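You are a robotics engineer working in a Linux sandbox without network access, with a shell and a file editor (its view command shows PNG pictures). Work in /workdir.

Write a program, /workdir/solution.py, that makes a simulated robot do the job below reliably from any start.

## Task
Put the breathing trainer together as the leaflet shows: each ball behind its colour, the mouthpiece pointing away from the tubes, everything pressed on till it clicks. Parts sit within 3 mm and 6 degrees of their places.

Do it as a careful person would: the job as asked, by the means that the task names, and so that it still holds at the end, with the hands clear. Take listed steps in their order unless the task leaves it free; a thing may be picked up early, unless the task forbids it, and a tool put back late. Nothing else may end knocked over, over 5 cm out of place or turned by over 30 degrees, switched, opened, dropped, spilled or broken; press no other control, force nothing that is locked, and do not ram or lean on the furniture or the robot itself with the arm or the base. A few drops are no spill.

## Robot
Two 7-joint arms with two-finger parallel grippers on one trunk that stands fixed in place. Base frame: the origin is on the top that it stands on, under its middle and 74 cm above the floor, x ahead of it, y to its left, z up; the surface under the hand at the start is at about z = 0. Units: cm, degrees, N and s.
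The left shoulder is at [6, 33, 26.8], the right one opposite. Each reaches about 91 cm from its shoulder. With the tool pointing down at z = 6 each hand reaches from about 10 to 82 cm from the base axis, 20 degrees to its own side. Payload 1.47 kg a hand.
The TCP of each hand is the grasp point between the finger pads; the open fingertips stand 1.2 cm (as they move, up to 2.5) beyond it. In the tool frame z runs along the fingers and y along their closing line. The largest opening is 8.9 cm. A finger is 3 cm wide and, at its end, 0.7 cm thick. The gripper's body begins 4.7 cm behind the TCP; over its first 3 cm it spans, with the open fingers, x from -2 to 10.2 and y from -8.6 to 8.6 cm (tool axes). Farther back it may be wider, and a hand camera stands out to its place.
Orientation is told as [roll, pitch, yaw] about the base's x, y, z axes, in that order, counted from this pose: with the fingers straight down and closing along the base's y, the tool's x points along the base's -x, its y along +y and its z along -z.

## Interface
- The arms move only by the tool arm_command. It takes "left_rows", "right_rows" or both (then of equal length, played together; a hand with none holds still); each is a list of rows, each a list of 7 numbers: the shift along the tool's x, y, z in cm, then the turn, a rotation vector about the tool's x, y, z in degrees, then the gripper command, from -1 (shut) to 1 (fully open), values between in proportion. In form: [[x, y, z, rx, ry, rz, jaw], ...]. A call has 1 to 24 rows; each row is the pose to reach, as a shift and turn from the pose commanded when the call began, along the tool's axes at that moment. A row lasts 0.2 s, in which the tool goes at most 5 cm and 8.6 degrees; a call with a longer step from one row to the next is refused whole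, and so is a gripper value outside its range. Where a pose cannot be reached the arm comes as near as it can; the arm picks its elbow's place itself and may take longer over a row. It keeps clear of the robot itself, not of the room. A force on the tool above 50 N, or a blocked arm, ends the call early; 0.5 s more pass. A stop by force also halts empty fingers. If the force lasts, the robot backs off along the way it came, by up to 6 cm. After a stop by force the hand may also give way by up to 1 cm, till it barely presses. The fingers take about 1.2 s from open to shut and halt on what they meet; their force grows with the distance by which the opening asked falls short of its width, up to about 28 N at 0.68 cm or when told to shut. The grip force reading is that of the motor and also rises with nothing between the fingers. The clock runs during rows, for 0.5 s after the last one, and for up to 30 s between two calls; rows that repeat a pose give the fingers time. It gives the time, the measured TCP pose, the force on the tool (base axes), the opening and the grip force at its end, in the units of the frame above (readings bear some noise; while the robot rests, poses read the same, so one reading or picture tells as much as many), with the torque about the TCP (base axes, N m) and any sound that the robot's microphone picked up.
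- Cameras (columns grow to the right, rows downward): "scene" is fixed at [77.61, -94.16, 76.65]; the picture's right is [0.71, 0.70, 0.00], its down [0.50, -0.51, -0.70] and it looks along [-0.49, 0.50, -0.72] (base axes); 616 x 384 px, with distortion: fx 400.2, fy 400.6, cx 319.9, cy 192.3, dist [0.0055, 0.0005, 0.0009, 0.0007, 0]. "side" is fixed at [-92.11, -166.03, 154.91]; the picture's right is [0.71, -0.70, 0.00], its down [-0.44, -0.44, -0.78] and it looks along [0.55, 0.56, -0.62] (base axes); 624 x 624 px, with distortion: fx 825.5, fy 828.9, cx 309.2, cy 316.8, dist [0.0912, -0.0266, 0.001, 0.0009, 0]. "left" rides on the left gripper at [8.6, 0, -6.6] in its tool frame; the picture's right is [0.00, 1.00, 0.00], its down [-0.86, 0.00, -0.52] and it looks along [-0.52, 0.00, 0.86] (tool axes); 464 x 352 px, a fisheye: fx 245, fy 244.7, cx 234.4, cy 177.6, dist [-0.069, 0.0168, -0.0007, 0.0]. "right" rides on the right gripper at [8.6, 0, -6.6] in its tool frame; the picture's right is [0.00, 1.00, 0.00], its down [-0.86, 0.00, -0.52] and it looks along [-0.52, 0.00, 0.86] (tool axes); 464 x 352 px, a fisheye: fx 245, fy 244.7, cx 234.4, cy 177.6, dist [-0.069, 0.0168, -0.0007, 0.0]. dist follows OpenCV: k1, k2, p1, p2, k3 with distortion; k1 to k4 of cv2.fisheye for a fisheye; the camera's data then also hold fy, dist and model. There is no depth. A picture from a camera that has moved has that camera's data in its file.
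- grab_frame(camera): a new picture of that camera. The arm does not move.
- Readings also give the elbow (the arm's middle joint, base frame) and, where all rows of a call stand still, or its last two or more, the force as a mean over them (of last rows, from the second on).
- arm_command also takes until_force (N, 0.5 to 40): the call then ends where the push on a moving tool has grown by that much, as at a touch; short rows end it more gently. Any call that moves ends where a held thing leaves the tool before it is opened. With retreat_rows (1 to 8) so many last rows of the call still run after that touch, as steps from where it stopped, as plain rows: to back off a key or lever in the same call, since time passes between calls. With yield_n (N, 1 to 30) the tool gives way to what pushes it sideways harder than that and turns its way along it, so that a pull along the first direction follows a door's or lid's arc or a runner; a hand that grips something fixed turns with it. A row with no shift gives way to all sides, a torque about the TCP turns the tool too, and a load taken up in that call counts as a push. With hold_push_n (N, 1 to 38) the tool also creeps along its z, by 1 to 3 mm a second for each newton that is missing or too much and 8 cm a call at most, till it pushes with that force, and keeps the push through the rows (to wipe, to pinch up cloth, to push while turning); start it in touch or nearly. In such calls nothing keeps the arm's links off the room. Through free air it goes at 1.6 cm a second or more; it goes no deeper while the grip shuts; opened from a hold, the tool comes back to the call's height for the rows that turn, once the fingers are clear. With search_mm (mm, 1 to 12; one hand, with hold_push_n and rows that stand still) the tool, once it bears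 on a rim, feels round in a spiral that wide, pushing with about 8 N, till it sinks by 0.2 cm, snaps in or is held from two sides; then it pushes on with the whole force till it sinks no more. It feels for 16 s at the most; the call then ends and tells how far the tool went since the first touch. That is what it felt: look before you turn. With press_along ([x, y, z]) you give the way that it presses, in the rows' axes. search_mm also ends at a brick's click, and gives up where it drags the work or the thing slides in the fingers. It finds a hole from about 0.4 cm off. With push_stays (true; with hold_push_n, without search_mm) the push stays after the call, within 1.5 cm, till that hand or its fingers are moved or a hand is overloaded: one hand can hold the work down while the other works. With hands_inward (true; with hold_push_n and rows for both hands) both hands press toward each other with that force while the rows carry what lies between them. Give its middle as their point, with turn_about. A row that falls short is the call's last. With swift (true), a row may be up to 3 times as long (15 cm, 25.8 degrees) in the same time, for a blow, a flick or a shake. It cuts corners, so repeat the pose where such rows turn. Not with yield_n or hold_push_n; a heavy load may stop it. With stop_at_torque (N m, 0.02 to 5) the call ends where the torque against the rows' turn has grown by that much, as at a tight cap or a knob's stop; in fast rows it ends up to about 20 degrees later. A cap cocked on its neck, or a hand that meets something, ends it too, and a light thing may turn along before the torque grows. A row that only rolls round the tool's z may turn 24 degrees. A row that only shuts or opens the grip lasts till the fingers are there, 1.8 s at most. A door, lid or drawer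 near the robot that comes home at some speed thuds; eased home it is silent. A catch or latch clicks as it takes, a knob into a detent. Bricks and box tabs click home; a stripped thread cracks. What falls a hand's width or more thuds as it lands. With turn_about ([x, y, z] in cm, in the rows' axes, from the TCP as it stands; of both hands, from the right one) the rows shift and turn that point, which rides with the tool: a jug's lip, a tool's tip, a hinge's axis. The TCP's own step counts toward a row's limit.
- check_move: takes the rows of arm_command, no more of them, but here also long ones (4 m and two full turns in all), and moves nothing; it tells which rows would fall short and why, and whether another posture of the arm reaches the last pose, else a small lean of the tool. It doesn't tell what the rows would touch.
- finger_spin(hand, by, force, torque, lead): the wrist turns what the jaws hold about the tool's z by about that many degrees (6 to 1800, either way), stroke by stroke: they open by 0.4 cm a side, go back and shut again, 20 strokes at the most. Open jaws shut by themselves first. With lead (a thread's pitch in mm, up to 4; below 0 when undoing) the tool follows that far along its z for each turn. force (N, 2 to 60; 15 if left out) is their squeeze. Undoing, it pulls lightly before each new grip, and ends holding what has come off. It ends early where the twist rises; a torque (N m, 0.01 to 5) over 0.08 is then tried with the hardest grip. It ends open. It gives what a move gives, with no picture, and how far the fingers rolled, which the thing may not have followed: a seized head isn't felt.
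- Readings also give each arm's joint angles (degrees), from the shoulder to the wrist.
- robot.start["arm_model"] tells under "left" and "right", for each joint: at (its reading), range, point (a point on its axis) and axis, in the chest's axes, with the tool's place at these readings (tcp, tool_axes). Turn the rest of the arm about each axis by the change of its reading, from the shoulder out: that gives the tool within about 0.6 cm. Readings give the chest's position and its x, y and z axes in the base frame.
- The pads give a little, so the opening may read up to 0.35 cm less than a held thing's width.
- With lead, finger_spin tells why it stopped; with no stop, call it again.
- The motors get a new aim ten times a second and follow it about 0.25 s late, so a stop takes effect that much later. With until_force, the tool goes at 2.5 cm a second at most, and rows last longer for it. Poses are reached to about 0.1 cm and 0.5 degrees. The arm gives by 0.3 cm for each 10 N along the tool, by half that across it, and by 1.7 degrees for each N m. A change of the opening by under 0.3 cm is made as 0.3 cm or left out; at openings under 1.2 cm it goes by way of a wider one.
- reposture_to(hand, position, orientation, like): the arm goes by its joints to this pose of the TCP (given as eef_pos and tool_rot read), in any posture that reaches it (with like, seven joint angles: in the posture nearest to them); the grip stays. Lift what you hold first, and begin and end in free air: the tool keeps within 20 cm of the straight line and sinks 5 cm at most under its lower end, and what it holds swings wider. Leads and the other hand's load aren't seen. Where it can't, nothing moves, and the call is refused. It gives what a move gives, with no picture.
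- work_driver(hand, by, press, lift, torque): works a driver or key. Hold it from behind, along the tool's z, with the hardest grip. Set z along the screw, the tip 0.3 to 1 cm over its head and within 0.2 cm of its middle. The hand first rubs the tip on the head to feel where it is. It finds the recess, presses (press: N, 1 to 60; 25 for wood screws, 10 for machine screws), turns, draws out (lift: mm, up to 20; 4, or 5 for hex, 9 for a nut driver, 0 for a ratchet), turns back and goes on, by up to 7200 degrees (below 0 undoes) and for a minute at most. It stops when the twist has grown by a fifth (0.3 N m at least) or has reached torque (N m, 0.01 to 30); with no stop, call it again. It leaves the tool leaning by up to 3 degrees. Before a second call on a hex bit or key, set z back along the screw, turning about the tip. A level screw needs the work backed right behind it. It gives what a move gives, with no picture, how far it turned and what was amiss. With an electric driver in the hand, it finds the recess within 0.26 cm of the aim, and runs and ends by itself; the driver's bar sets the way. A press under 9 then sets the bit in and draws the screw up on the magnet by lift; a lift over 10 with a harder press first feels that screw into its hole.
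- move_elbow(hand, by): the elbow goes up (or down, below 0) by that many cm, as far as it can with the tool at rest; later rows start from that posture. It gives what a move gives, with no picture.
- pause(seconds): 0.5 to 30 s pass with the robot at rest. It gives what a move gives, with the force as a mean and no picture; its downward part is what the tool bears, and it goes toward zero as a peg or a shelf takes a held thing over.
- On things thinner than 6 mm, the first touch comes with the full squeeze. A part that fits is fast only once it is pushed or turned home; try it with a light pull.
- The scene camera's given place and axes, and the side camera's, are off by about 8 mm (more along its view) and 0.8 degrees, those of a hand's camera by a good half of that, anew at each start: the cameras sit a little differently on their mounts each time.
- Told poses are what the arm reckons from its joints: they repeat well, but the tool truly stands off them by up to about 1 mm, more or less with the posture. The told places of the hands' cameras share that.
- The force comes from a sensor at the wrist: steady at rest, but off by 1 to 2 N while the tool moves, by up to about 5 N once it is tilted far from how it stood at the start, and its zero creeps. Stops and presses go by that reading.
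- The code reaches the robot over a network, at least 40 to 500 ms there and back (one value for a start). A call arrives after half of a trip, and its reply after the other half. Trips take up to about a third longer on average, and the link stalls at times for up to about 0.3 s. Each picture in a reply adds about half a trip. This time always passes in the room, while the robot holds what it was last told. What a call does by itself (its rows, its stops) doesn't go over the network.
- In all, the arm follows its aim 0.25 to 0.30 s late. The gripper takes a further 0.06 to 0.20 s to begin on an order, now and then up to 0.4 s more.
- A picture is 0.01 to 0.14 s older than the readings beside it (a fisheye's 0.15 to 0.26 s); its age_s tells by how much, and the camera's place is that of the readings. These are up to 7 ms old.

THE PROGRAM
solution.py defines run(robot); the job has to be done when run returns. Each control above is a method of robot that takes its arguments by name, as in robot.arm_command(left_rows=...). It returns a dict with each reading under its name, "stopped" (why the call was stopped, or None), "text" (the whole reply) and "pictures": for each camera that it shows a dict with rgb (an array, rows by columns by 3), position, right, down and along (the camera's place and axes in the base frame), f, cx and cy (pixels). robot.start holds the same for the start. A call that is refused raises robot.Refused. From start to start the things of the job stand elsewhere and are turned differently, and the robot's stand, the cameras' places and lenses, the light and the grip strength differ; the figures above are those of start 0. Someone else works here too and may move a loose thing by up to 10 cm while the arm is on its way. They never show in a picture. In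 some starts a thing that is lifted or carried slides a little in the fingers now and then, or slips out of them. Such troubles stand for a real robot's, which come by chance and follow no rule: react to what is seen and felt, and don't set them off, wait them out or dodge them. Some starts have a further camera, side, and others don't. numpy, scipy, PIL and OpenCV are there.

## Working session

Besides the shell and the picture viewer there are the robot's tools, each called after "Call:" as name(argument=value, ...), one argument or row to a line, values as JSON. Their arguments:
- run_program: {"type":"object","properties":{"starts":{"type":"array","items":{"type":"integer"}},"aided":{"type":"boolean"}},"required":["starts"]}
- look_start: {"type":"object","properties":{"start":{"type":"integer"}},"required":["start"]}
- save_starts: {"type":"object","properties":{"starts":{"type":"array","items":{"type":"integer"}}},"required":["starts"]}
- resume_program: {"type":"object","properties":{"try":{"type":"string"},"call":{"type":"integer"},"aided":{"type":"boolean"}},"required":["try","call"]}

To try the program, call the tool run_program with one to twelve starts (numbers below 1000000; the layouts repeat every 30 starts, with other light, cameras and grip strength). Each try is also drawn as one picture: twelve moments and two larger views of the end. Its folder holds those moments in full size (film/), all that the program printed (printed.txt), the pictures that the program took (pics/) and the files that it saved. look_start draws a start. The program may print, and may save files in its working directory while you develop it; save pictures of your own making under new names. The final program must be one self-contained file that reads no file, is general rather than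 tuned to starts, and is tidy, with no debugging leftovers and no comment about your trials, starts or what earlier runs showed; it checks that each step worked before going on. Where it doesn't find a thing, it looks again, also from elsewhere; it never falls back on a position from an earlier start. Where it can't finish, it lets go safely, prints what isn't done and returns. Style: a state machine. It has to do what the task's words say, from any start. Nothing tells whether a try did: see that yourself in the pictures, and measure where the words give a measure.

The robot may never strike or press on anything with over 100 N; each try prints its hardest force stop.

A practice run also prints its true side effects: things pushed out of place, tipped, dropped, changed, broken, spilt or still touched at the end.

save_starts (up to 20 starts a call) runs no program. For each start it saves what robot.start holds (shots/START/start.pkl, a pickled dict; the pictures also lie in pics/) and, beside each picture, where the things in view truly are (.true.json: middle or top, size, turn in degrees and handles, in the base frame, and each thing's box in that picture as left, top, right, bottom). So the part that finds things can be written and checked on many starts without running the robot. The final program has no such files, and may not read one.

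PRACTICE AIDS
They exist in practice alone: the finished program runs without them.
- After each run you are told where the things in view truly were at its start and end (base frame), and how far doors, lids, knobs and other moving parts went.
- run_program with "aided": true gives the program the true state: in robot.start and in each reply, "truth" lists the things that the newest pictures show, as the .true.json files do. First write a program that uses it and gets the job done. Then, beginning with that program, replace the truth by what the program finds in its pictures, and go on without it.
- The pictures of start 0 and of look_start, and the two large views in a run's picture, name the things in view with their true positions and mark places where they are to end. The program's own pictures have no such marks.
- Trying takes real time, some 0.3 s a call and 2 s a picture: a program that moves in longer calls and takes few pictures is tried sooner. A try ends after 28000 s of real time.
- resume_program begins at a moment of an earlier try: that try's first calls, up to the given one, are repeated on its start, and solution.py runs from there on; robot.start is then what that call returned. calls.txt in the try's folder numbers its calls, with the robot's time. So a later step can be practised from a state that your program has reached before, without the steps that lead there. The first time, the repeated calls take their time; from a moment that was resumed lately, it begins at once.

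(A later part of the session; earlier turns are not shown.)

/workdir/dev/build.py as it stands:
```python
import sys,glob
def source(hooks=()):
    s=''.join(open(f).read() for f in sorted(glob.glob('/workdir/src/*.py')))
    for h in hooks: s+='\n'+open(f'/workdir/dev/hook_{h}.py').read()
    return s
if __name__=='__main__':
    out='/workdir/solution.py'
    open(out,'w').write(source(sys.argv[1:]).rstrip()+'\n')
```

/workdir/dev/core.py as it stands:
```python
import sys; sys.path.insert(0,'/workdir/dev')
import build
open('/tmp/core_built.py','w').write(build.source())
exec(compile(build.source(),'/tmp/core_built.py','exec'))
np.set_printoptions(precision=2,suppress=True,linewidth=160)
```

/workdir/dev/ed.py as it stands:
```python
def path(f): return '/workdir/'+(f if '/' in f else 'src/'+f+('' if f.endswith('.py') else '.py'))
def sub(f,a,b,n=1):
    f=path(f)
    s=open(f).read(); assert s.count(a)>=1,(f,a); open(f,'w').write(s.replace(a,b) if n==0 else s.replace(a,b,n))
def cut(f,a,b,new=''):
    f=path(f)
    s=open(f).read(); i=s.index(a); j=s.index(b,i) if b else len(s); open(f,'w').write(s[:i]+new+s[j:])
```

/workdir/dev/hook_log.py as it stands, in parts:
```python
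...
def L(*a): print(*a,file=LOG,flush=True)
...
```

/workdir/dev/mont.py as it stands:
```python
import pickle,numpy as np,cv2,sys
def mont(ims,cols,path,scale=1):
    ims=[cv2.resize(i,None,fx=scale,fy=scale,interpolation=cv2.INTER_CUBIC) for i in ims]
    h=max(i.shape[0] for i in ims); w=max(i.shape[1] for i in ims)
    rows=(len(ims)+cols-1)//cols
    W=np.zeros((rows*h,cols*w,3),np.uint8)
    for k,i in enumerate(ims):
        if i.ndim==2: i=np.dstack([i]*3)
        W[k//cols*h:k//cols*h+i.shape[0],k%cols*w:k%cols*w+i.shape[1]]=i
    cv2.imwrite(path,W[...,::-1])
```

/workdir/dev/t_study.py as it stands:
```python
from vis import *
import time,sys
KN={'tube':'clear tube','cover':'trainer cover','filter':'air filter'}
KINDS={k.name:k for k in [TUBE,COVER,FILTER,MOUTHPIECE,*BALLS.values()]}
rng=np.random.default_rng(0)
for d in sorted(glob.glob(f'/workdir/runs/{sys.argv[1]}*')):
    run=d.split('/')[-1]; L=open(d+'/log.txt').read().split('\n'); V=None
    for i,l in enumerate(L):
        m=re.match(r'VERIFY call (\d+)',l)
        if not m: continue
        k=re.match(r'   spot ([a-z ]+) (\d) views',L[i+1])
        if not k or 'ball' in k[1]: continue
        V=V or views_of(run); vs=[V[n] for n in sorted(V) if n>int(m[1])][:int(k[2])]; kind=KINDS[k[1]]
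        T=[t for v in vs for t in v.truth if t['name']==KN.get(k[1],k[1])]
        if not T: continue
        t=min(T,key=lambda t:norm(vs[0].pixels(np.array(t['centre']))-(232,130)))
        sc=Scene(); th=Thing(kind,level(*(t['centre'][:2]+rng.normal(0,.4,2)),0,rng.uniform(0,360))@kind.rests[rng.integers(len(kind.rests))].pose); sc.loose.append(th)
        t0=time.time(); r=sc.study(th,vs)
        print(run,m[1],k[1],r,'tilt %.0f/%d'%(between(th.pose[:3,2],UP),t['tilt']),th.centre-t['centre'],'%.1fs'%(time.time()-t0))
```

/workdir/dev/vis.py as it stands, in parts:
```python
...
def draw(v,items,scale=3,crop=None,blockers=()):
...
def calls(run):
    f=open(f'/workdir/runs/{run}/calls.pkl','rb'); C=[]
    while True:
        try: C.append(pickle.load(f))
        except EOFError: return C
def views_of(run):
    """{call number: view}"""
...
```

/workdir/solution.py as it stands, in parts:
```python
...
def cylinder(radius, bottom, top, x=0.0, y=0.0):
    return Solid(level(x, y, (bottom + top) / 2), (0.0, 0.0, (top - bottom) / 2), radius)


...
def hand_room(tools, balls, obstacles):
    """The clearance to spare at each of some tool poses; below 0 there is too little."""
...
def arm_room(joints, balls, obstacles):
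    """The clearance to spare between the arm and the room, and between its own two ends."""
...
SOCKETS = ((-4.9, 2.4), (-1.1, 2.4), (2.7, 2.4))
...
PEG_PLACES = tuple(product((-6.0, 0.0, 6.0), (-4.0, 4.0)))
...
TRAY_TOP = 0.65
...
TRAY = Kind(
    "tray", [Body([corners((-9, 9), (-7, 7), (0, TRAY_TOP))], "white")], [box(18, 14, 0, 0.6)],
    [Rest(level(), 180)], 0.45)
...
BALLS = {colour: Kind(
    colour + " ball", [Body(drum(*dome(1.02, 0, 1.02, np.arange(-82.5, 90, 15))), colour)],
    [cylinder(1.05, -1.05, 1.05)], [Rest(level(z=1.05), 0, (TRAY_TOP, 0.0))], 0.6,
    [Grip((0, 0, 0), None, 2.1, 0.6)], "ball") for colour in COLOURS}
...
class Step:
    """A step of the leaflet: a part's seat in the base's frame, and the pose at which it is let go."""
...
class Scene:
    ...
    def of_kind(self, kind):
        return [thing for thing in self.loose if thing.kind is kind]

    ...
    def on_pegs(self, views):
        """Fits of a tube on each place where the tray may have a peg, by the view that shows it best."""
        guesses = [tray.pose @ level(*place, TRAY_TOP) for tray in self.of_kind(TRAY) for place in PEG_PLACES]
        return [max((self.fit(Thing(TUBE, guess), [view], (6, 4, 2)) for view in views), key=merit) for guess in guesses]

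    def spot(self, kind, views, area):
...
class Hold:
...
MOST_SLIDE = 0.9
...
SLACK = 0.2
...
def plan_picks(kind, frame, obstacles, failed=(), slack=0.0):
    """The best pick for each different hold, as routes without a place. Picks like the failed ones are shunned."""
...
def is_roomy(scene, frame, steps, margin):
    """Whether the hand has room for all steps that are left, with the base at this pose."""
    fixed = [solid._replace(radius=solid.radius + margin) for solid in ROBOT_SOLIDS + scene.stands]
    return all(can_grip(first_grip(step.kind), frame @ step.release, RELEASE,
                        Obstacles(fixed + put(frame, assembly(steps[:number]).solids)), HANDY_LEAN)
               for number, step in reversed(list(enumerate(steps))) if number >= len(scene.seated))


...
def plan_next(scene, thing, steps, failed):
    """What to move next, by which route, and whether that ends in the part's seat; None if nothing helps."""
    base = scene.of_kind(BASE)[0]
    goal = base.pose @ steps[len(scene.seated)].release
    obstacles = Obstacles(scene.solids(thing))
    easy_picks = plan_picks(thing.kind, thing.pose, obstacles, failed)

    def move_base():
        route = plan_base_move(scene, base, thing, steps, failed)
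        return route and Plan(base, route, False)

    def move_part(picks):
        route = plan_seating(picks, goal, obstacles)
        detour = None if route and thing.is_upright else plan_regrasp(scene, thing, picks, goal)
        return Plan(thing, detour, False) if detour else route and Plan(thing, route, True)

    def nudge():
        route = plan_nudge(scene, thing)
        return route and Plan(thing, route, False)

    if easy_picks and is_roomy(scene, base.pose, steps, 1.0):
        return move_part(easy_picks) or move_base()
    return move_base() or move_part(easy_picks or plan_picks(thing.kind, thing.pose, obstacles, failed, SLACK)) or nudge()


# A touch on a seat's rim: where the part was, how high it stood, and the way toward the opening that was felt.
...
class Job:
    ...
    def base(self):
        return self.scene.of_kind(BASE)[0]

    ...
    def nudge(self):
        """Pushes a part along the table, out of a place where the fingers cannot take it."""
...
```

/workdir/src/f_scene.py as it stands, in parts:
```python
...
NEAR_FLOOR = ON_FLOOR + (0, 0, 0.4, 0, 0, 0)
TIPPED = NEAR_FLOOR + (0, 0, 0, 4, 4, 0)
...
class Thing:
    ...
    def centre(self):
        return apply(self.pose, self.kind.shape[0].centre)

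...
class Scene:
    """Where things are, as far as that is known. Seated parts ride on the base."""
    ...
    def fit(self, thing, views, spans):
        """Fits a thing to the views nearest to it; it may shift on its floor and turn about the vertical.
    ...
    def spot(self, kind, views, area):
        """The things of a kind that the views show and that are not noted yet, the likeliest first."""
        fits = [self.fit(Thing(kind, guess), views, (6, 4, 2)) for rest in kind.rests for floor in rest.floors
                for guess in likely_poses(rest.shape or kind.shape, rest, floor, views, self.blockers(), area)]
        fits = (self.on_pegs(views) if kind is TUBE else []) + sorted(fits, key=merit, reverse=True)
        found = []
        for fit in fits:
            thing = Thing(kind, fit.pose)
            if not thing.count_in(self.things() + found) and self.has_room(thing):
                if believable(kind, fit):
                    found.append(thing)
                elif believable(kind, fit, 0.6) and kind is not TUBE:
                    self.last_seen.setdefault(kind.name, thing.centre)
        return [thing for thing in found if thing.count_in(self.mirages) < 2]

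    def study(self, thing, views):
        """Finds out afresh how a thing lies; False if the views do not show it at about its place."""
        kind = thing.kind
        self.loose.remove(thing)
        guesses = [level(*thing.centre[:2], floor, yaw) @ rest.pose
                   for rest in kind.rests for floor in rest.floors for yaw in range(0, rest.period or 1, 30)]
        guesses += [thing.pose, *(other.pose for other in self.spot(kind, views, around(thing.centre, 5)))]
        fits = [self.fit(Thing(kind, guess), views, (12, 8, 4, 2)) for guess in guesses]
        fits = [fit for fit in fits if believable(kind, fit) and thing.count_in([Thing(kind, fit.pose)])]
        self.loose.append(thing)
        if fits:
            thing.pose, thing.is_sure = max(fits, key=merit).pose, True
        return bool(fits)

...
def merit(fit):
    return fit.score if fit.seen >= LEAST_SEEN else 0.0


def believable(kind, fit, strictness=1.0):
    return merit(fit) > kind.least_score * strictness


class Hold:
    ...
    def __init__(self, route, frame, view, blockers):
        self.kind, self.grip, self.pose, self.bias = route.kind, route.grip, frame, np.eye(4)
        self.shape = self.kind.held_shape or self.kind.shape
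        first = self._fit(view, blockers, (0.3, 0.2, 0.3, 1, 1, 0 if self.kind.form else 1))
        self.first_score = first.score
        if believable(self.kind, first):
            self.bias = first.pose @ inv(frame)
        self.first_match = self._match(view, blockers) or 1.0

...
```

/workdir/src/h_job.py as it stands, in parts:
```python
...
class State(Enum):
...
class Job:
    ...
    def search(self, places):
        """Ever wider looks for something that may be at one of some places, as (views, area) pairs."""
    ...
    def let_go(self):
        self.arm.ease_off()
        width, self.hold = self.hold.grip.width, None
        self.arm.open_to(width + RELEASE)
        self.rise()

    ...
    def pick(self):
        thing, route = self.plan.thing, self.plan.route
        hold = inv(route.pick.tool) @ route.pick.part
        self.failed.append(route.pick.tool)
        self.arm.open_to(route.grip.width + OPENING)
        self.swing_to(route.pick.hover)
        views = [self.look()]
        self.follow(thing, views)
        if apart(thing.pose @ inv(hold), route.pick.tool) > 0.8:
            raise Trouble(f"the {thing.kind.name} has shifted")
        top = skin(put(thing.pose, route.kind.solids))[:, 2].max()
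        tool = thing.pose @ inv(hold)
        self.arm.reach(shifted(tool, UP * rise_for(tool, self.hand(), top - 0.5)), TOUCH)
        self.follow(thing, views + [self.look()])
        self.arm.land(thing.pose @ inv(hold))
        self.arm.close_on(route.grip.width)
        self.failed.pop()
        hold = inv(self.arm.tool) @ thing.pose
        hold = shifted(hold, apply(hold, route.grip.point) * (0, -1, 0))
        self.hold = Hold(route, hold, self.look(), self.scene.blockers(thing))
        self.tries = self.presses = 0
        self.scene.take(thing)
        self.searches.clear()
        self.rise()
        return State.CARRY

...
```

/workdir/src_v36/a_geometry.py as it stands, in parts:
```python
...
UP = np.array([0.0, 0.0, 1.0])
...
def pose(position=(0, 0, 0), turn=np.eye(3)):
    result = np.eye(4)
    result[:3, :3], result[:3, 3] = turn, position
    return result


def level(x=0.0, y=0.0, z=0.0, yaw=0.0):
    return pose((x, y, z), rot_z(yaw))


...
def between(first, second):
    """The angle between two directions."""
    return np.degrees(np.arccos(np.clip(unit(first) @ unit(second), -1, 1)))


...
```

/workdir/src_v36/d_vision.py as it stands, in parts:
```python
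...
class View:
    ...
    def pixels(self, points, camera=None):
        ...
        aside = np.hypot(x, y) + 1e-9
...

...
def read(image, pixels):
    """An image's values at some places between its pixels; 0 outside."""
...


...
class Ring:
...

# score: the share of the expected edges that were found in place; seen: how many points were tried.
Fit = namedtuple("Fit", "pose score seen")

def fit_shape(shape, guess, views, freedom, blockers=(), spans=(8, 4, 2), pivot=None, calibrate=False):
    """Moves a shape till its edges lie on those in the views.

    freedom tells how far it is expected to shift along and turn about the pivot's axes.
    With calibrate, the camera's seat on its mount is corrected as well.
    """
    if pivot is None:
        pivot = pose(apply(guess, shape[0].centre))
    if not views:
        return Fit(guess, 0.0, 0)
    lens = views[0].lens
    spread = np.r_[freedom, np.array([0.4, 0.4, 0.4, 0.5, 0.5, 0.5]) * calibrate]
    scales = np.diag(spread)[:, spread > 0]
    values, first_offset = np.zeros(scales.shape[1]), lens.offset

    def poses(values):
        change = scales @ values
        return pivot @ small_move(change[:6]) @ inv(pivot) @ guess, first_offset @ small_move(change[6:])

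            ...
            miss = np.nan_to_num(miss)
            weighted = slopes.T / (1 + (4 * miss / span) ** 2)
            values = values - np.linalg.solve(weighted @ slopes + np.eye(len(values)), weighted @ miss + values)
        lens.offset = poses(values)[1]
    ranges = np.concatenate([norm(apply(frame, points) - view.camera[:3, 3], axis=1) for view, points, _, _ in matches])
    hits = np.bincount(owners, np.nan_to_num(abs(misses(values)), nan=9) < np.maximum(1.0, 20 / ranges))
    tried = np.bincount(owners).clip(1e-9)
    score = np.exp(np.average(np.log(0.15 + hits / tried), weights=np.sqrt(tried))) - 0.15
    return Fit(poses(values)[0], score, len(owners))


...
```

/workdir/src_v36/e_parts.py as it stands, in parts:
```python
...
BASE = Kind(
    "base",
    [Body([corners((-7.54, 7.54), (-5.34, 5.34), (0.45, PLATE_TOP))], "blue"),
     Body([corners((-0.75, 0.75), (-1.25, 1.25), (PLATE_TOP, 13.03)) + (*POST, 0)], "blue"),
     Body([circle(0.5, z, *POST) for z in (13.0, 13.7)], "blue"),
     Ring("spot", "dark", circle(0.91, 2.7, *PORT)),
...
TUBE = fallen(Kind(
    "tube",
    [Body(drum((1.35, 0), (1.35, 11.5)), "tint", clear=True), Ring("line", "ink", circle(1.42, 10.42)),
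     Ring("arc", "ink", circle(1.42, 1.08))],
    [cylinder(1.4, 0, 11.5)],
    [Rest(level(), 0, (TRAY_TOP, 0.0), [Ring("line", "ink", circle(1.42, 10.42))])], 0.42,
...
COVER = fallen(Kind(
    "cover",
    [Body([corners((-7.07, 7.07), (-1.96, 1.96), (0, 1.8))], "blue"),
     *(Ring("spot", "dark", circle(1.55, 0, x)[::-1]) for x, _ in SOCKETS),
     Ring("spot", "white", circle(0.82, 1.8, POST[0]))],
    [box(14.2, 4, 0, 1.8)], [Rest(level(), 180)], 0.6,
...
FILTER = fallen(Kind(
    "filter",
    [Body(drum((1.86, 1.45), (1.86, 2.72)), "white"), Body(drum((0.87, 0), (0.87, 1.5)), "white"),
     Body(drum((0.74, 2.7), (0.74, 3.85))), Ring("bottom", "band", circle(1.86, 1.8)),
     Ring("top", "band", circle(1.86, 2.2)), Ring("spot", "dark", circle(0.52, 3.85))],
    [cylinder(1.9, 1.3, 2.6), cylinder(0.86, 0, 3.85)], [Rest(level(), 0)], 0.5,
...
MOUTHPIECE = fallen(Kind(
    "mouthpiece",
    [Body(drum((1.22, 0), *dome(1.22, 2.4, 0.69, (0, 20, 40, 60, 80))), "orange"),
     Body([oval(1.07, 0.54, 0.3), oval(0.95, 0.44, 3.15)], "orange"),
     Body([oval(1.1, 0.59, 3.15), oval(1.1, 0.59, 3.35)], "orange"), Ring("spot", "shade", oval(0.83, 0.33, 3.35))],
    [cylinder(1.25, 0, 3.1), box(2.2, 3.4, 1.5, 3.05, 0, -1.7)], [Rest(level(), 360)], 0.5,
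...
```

```bash
cd /workdir/dev; cat > /tmp/f1.py <<'E'
import sys; sys.path.insert(0,'/workdir/dev')
from vis import *
V=views_of('040_start69'); vs=[V[n] for n in sorted(V) if n>274][:3]
sc=Scene(); ims=[]
for name,rest,floor in [('up',FILTER.rests[0],0),('down',FILTER.rests[3],0),('down',FILTER.rests[3],.65)]:
    th=Thing(FILTER,level(33.05,-28.7,floor)@rest.pose)
    f=sc.fit(th,vs,(12,8,4,2))
    free=fit_shape(FILTER.shape,th.pose,vs,NEAR_FLOOR*(1,1,1,1,1,0) if th.is_upright else TIPPED,[],(12,8,4,2))
    print(name,floor,'%.2f/%d'%(f.score,f.seen),Thing(FILTER,f.pose).centre.round(2),'free',Thing(FILTER,free.pose).centre.round(2),between(free.pose[:3,2],UP))
    if floor==0: ims+=[draw(v,[(FILTER.shape,free.pose)],4,340) for v in vs]
mont(ims,3,'/tmp/a.png')
E
python3 /tmp/f1.py
```

```text
up 0 0.82/152 [ 33.06 -28.67   2.08] free [ 33.09 -28.67   2.25] 0.00011459665254114654
down 0 0.85/120 [ 33.07 -28.67   2.41] free [ 33.07 -28.68   2.38] 176.56307889132418
down 0.65 0.78/120 [ 33.07 -28.67   2.41] free [ 33.07 -28.68   2.37] 177.4208467935329
```

View /tmp/a.png

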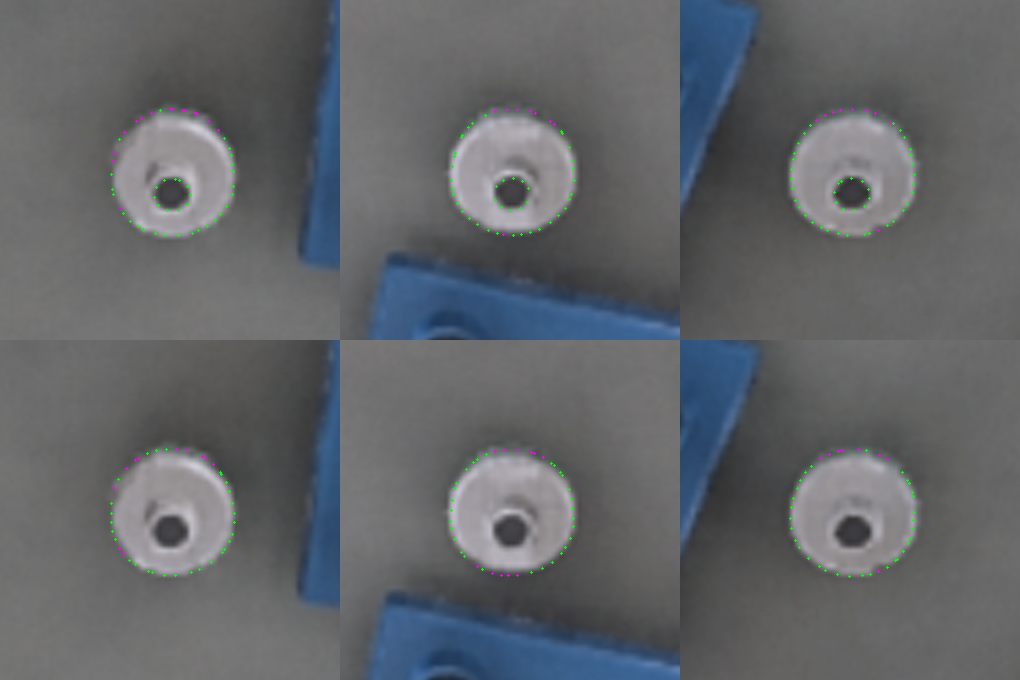

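```bash
cd /workdir/dev; (python3 t_study.py 03 > /tmp/study_old.txt 2>&1; python3 t_study.py 02 >> /tmp/study_old.txt 2>&1); cat > /tmp/e2.py <<'E'
import sys; sys.path.insert(0,'/workdir/dev')
from ed import *
sub('d_vision','''# score: the share of the expected edges that were found in place; seen: how many points were tried.
Fit = namedtuple("Fit", "pose score seen")''','''# score: the share of the expected edges that were found in place; seen: how many points were tried;
# cues: in how many channels the edges were found.
Fit = namedtuple("Fit", "pose score seen cues", defaults=(0.0, 0, 0))''')
sub('d_vision','return Fit(guess, 0.0, 0)','return Fit(guess)',0)
sub('d_vision','''    return Fit(poses(values)[0], score, len(owners))''','''    cues = {piece.channel for piece in compress(shape, hits / tried > 0.5)}
    return Fit(poses(values)[0], score, len(owners), len(cues))''')
sub('f_scene','''def believable(''','''def standing(fit):
    """Of two ways that a thing may lie, the one that explains more of what is seen stands higher."""
    return merit(fit) * (2 + fit.cues)


def believable(''')
sub('f_scene','sorted(fits, key=merit, reverse=True)','sorted(fits, key=standing, reverse=True)')
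sub('f_scene','max(fits, key=merit).pose, True','max(fits, key=standing).pose, True')
sub('h_job','''        self.failed.pop()
        self.let_go()
        return State.CHOOSE
''','''        self.failed.pop()
        self.doubted, is_doubtful = thing, thing.kind is not BASE and not self.hold.was_seen
        self.let_go()
        return State.VERIFY if is_doubtful else State.CHOOSE
''')
sub('f_scene','''        self.first_score = first.score
        if believable(self.kind, first):
''','''        self.first_score, self.was_seen = first.score, believable(self.kind, first)
        if self.was_seen:
''')
E
python3 /tmp/e2.py; (python3 t_study.py 03 > /tmp/study_new.txt 2>&1; python3 t_study.py 02 >> /tmp/study_new.txt 2>&1); wc -l /tmp/study_*.txt; sed -i -E 's/ [0-9.]+s$//' /tmp/study_*.txt; diff /tmp/study_old.txt /tmp/study_new.txt | cut -c1-130; echo; awk '{print}' /tmp/study_new.txt | grep -E "filter|mouth" | cut -c1-110
```

```text
  10 /tmp/study_new.txt
  10 /tmp/study_old.txt
  20 total
```

```bash
cat /tmp/study_new.txt | cut -c1-200
```

```text
Traceback (most recent call last):
  File "/workdir/dev/t_study.py", line 7, in <module>
    run=d.split('/')[-1]; L=open(d+'/log.txt').read().split('\n'); V=None
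                            ~~~~^^^^^^^^^^^^^^
FileNotFoundError: [Errno 2] No such file or directory: '/workdir/runs/030_start125/log.txt'
Traceback (most recent call last):
  File "/workdir/dev/t_study.py", line 7, in <module>
    run=d.split('/')[-1]; L=open(d+'/log.txt').read().split('\n'); V=None
                            ~~~~^^^^^^^^^^^^^^
FileNotFoundError: [Errno 2] No such file or directory: '/workdir/runs/020_start57/log.txt'
```

```bash
cd /workdir/dev; cat > t_rank.py <<'E'
from vis import *
import core,os,sys,json
G=Scene.study.__globals__
KN={'tube':'clear tube','cover':'trainer cover','filter':'air filter'}
KINDS={k.name:k for k in [TUBE,COVER,FILTER,MOUTHPIECE]}
rng=np.random.default_rng(0); st=G['standing']
ds=[d for d in sorted(glob.glob('/workdir/runs/0[234]*')) if os.path.exists(d+'/log.txt') and os.path.exists(d+'/calls.pkl') and d[-20:].split('/')[-1]>='024']
for d in ds[int(sys.argv[1])::2]:
    run=d.split('/')[-1]; L=open(d+'/log.txt').read().split('\n'); V=None
    for i,l in enumerate(L):
        m=re.match(r'VERIFY call (\d+)',l)
        if not m: continue
        k=re.match(r'   spot ([a-z ]+) (\d) views',L[i+1])
        if not k or k[1] not in KINDS: continue
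        V=V or views_of(run); vs=[V[n] for n in sorted(V) if n>int(m[1])][:int(k[2])]; kind=KINDS[k[1]]
        T=[t for v in vs for t in v.truth or [] if t['name']==KN.get(k[1],k[1])]
        if T: t=min(T,key=lambda t:norm(vs[0].pixels(np.array(t['centre']))-(232,130)))
        else:
            a=re.search(r'at \[(.*?)\]',L[i+2])
            if not a: continue
            t={'centre':list(map(float,a[1].split())),'tilt':-1}
        sc=Scene(); th=Thing(kind,level(*(t['centre'][:2]+rng.normal(0,.3,2)),0,rng.uniform(0,360))@kind.rests[0].pose); sc.loose.append(th)
        F=[]; G['standing']=lambda f:(F.append(f),st(f))[1]
        r=sc.study(th,vs); F=[f for f in F if believable(kind,f)]
        if not F: print(run,m[1],k[1],'none'); continue
        tl=lambda f:between(f.pose[:3,2],UP); a=max(F,key=merit); b=max(F,key=st)
        riv=[f for f in F if between(f.pose[:3,2],b.pose[:3,2])>25 and not (kind is TUBE and between(f.pose[:3,2],b.pose[:3,2])>155)]
        print(run,m[1],k[1],'true %d old %.0f new %.0f (%.2f,%d)'%(t['tilt'],tl(a),tl(b),b.score,b.cues),*(['rival %.0f (%.2f,%d)'%(tl(f),f.score,f.cues) for f in [max(riv,key=st)]] if riv else []),flush=True)
E
(python3 t_rank.py 0 > /tmp/r0.txt 2>&1 & python3 t_rank.py 1 > /tmp/r1.txt 2>&1; wait); cat /tmp/r0.txt /tmp/r1.txt | sort -k3,3 | cut -c1-110 | awk '{k=$3; c[k]++} /rival|none|Error/ {print} END{for(k in c)print k,c[k]}'; cat /tmp/r0.txt /tmp/r1.txt | awk '$4=="true" && $5>=0 && ($5-$9>15||$9-$5>15) && $3!="tube"'
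```

```text
026_start112 871 filter true 55 old 56 new 56 (0.81,3) rival 128 (0.73,2)
026_start113 692 filter true 55 old 54 new 54 (0.90,3) rival 123 (0.68,2)
026_start113 707 filter true 55 old 55 new 55 (0.89,3) rival 128 (0.68,2)
026_start114 469 filter true 55 old 55 new 55 (0.94,3) rival 128 (0.77,2)
027_start121 283 filter true 0 old 0 new 0 (0.88,2) rival 177 (0.86,1)
034_start125 374 filter true -1 old 91 new 91 (0.91,3) rival 90 (0.71,2)
034_start125 467 filter true -1 old 55 new 55 (0.94,3) rival 128 (0.72,2)
035_start32 515 filter true 55 old 54 new 54 (0.96,3) rival 128 (0.69,2)
035_start49 552 filter true 90 old 91 new 91 (0.94,3) rival 90 (0.68,2)
036_start31 423 filter true 55 old 54 new 54 (0.93,3) rival 128 (0.72,2)
037_start101 448 filter true 136 old 136 new 136 (0.94,2) rival 47 (0.59,2)
037_start101 493 filter true 136 old 136 new 136 (0.95,2) rival 47 (0.52,2)
037_start69 450 filter true 55 old 54 new 54 (0.95,3) rival 129 (0.78,2)
040_start69 274 filter true -1 old 178 new 0 (0.83,2) rival 178 (0.85,1)
026_start111 628 mouthpiece true 94 old 90 new 90 (0.83,1) rival 143 (0.51,1)
026_start112 965 mouthpiece true 94 old 94 new 94 (0.87,2) rival 142 (0.55,1)
026_start114 534 mouthpiece true 94 old 94 new 94 (0.93,2) rival 141 (0.58,1)
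026_start114 566 mouthpiece true 94 old 93 new 93 (0.87,1) rival 140 (0.52,1)
027_start119 318 mouthpiece true 94 old 99 new 99 (0.79,1) rival 147 (0.55,1)
027_start120 338 mouthpiece true 94 old 95 new 95 (0.85,1) rival 142 (0.63,1)
027_start142 311 mouthpiece true 94 old 95 new 95 (0.93,2) rival 139 (0.58,1)
027_start143 461 mouthpiece true 94 old 94 new 94 (0.94,2) rival 135 (0.59,1)
028_start125 293 mouthpiece true 94 old 96 new 96 (0.87,1) rival 150 (0.54,1)
028_start143 329 mouthpiece true 94 old 93 new 93 (0.90,2) rival 137 (0.63,1)
028_start155 307 mouthpiece true 94 old 95 new 95 (0.94,1) rival 150 (0.51,1)
028_start173 330 mouthpiece true 94 old 94 new 94 (0.85,2) rival 137 (0.56,2)
033_start125 285 mouthpiece true 94 old 95 new 95 (0.94,1) rival 153 (0.61,1)
033_start125 300 mouthpiece true 94 old 96 new 96 (0.91,1) rival 151 (0.59,1)
033_start125 315 mouthpiece true 94 old 96 new 96 (0.90,1) rival 154 (0.61,1)
033_start125 330 mouthpiece true 94 old 96 new 96 (0.91,1) rival 142 (0.54,1)
033_start125 345 mouthpiece true 94 old 95 new 95 (0.88,1) rival 152 (0.61,1)
033_start155 287 mouthpiece true 94 old 94 new 94 (0.97,1) rival 140 (0.57,1)
033_start155 302 mouthpiece true 94 old 93 new 93 (0.90,1) rival 142 (0.57,1)
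033_start155 317 mouthpiece true 94 old 94 new 94 (0.93,1) rival 140 (0.51,1)
033_start155 332 mouthpiece true 94 old 95 new 95 (0.93,1) rival 139 (0.53,1)
033_start155 347 mouthpiece true 94 old 94 new 94 (0.95,1) rival 144 (0.53,1)
033_start155 362 mouthpiece true 94 old 94 new 94 (0.93,1) rival 150 (0.50,1)
033_start155 399 mouthpiece true 94 old 93 new 93 (0.91,2) rival 146 (0.56,1)
034_start125 534 mouthpiece true -1 old 97 new 97 (0.92,1) rival 151 (0.57,1)
034_start125 552 mouthpiece true -1 old 97 new 97 (0.94,1) rival 139 (0.60,1)
034_start185 336 mouthpiece true -1 old 94 new 94 (0.95,1) rival 151 (0.64,1)
034_start185 354 mouthpiece true -1 old 94 new 94 (0.95,1) rival 138 (0.63,1)
035_start32 582 mouthpiece true 94 old 94 new 94 (0.79,2) rival 143 (0.52,1)
035_start37 683 mouthpiece true 94 old 95 new 95 (0.91,2) rival 135 (0.63,2)
035_start49 645 mouthpiece true 94 old 95 new 95 (0.91,1) rival 149 (0.55,1)
035_start49 680 mouthpiece true 179 old 178 new 178 (0.94,1) rival 43 (0.57,1)
036_start31 524 mouthpiece true 46 old 44 new 44 (0.87,1) rival 179 (0.51,1)
036_start31 542 mouthpiece true 46 old 45 new 45 (0.89,1) rival 168 (0.62,1)
036_start31 560 mouthpiece true 46 old 47 new 47 (0.92,1) rival 154 (0.54,1)
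036_start31 578 mouthpiece true 46 old 47 new 47 (0.90,1) rival 153 (0.59,1)
036_start31 593 mouthpiece true 46 old 46 new 46 (0.93,1) rival 173 (0.57,1)
036_start31 611 mouthpiece true 46 old 46 new 46 (0.88,1) rival 100 (0.55,1)
036_start31 626 mouthpiece true 46 old 47 new 47 (0.92,1) rival 152 (0.56,1)
036_start31 641 mouthpiece true 46 old 47 new 47 (0.89,1) rival 152 (0.55,1)
036_start31 656 mouthpiece true 46 old 45 new 45 (0.90,1) rival 153 (0.55,1)
036_start31 671 mouthpiece true 46 old 48 new 48 (0.90,1) rival 150 (0.53,1)
036_start31 686 mouthpiece true 46 old 47 new 47 (0.89,1) rival 152 (0.55,1)
036_start31 707 mouthpiece true 46 old 46 new 46 (0.90,1) rival 178 (0.50,1)
036_start31 722 mouthpiece true 46 old 47 new 47 (0.86,1) rival 152 (0.58,1)
036_start31 737 mouthpiece true 46 old 47 new 47 (0.90,1) rival 153 (0.53,1)
036_start57 721 mouthpiece true 148 old 148 new 148 (0.94,1) rival 93 (0.53,2)
037_start101 585 mouthpiece true 94 old 93 new 93 (0.93,1) rival 145 (0.68,1)
037_start101 620 mouthpiece true 94 old 96 new 96 (0.94,2) rival 145 (0.62,1)
037_start68 581 mouthpiece true 94 old 94 new 94 (0.87,2) rival 136 (0.57,1)
037_start68 616 mouthpiece true 94 old 94 new 94 (0.96,1) rival 146 (0.64,1)
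040_start49 374 mouthpiece true -1 old 94 new 94 (0.93,1) rival 151 (0.55,1)
036_start57 241 tube none
037_start69 164 tube none
039_start46 125 tube none
039_start69 148 tube none
039_start69 166 tube none
mouthpiece 58
tube 50
filter 21
cover 5
```

```bash
cd /workdir; awk 'length>120 {print FILENAME":"FNR": "$0}' src/*.py; cat src/a_geometry.py | sed -n 1,60p
```

```text
src/b_body.py:22: KEEP_OUT = Obstacles([cylinder(6.3, 0, 32, 6, -33), cylinder(6.6, 0, 17.2, 6.5, -33.3), cylinder(6.9, 3, 10.5, 7.4, -33)])
src/e_parts.py:117:         *(Step(f"tube behind the {colour} dot", TUBE, level(*socket, 1.65)) for colour, socket in zip(colours, SOCKETS)),
src/f_scene.py:185:         free = fit_shape(shape, thing.pose, nearest, NEAR_FLOOR * spins if thing.is_upright else TIPPED, blockers, spans)
src/f_scene.py:213:         return [max((self.fit(Thing(TUBE, guess), [view], (6, 4, 2)) for view in views), key=merit) for guess in guesses]
src/g_plan.py:135:     return [-np.sign(lean) * slide for slide in (max(least, 0), max(least, 0) + 0.4, -0.8) if least <= slide < MOST_SLIDE]
src/g_plan.py:183:     room = min(hand_room(tools, fingers, obstacles).min(), *(arm_room(joints, fingers, obstacles) for joints in postures))
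src/g_plan.py:381:     return move_base() or move_part(easy_picks or plan_picks(thing.kind, thing.pose, obstacles, failed, SLACK)) or nudge()
"""Puts the breathing trainer together with the right arm and its hand camera.

Lengths are in cm, angles in degrees, forces in N. A pose is a 4 x 4 matrix.
"""
import re
from collections import namedtuple
from contextlib import suppress
from enum import Enum, auto
from functools import lru_cache
from itertools import compress, islice, permutations, product

import cv2
import numpy as np
from numpy.linalg import inv, norm
from scipy import ndimage
from scipy.spatial import ConvexHull
from scipy.spatial.transform import Rotation


class Trouble(Exception):
    """A step did not go as it should."""


# ---------------------------------------------------------------- geometry

UP = np.array([0.0, 0.0, 1.0])


def rot_z(angle):
    c, s = np.cos(np.radians(angle)), np.sin(np.radians(angle))
    turn = np.zeros(np.shape(angle) + (3, 3))
    turn[..., 0, 0], turn[..., 0, 1], turn[..., 1, 0], turn[..., 1, 1], turn[..., 2, 2] = c, -s, s, c, 1
    return turn


def rot_y(angle):
    c, s = np.cos(np.radians(angle)), np.sin(np.radians(angle))
    turn = np.zeros(np.shape(angle) + (3, 3))
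    turn[..., 0, 0], turn[..., 0, 2], turn[..., 2, 0], turn[..., 2, 2], turn[..., 1, 1] = c, s, -s, c, 1
    return turn


def rot_vector(vector):
    return Rotation.from_rotvec(vector, degrees=True).as_matrix()


def pose(position=(0, 0, 0), turn=np.eye(3)):
    result = np.eye(4)
    result[:3, :3], result[:3, 3] = turn, position
    return result


def level(x=0.0, y=0.0, z=0.0, yaw=0.0):
    return pose((x, y, z), rot_z(yaw))


def shifted(frame, shift):
    return pose(frame[:3, 3] + shift, frame[:3, :3])
```

```bash
cd /workdir/dev; cat > /tmp/e3.py <<'E'
import sys; sys.path.insert(0,'/workdir/dev')
from ed import *
sub('b_body','cylinder(6.6, 0, 17.2, 6.5, -33.3), cylinder(6.9','cylinder(6.6, 0, 17.2, 6.5, -33.3),\n                      cylinder(6.9')
sub('e_parts','''    return [
        *(Step(f"tube behind the {colour} dot", TUBE, level(*socket, 1.65)) for colour, socket in zip(colours, SOCKETS)),
        *(Step(f"{colour} ball", BALLS[colour], level(*socket, 2.7), 11.5) for colour, socket in zip(colours, SOCKETS)),
''','''    columns = list(zip(colours, SOCKETS))
    return [
        *(Step(f"tube behind the {colour} dot", TUBE, level(*socket, 1.65)) for colour, socket in columns),
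        *(Step(f"{colour} ball", BALLS[colour], level(*socket, 2.7), 11.5) for colour, socket in columns),
''')
sub('f_scene','''        free = fit_shape(shape, thing.pose, nearest, NEAR_FLOOR * spins if thing.is_upright else TIPPED, blockers, spans)
''','''        freedom = NEAR_FLOOR * spins if thing.is_upright else TIPPED
        free = fit_shape(shape, thing.pose, nearest, freedom, blockers, spans)
''')
sub('f_scene','''        guesses = [tray.pose @ level(*place, TRAY_TOP) for tray in self.of_kind(TRAY) for place in PEG_PLACES]
        return [max((self.fit(Thing(TUBE, guess), [view], (6, 4, 2)) for view in views), key=merit) for guess in guesses]
''','''        tubes = [Thing(TUBE, tray.pose @ level(*place, TRAY_TOP)) for tray in self.of_kind(TRAY) for place in PEG_PLACES]
        return [max((self.fit(tube, [view], (6, 4, 2)) for view in views), key=merit) for tube in tubes]
'''.replace('tubes = [Thing(TUBE, tray.pose @ level(*place, TRAY_TOP)) for tray in self.of_kind(TRAY) for place in PEG_PLACES]','tubes = [Thing(TUBE, tray.pose @ level(*peg, TRAY_TOP)) for tray in self.of_kind(TRAY) for peg in PEG_PLACES]'))
sub('g_plan','''    return [-np.sign(lean) * slide for slide in (max(least, 0), max(least, 0) + 0.4, -0.8) if least <= slide < MOST_SLIDE]
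''','''    choices = max(least, 0), max(least, 0) + 0.4, -0.8
    return [-np.sign(lean) * slide for slide in choices if least <= slide < MOST_SLIDE]
''')
sub('g_plan','''    room = min(hand_room(tools, fingers, obstacles).min(), *(arm_room(joints, fingers, obstacles) for joints in postures))
''','''    room = min(*hand_room(tools, fingers, obstacles), *(arm_room(joints, fingers, obstacles) for joints in postures))
''')
sub('g_plan','''    if easy_picks and is_roomy(scene, base.pose, steps, 1.0):
        return move_part(easy_picks) or move_base()
    return move_base() or move_part(easy_picks or plan_picks(thing.kind, thing.pose, obstacles, failed, SLACK)) or nudge()
''','''    if easy_picks and is_roomy(scene, base.pose, steps, 1.0):
        return move_part(easy_picks) or move_base()
    return (move_base() or move_part(easy_picks or plan_picks(thing.kind, thing.pose, obstacles, failed, SLACK))
            or nudge())
''')
E
python3 /tmp/e3.py; cd ..; awk 'length>120 {print FILENAME":"FNR": "$0}' src/*.py; cp -r src src_v40; python3 dev/build.py log; python3 -c "import ast;ast.parse(open('solution.py').read())"; cat dev/sum.py
```

```text
import sys,glob,re
for d in sorted(glob.glob(f'/workdir/runs/{sys.argv[1]}*')):
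    try: L=open(d+'/log.txt').read().split('\n')
    except FileNotFoundError: continue
    out=[]; 
    for l in L:
        m=re.match(r"   plan \('([a-z ]+)', (\w+)",l)
        if m: out.append('| '+m[1][:3]+('' if m[2]=='True' else '>'))
        m=re.match(r'   (sink|feel|bear) (True |False )?(\[.*?\]|\d+) short \[(.*?)\]',l)
        if m and '2.50' not in m[3]: out.append(('f' if m[1]=='feel' else 't' if m[1]=='bear' else 'P' if float(m[3].strip('[]').split()[1])>10 else 't')+('%.2f'%float(m[4].split()[2]))+('*' if 'snap' in l else ''))
        if l.startswith('VERIFY'): out.append('V')
        if l.startswith('FIND'): out.append('F')
        if 'Error' in l: out.append('ERROR '+l)
        if l.startswith('INSPECT'): out.append('END')
        if l.startswith('   DROP') or l.startswith('   LOST'): out.append(l.split()[0])
        if 'SLID' in l: out.append('SLID')
        if '!!' in l and 'slipped' not in l: out.append('!!'+re.sub(r'Trouble (the )?','',l[6:].split('|')[0]).strip()[:38]+'@'+re.search(r'call (\d+)',l)[1])
    print(d.split('/')[-1],' '.join(out)[:int(sys.argv[2]) if len(sys.argv)>2 else 900])
```

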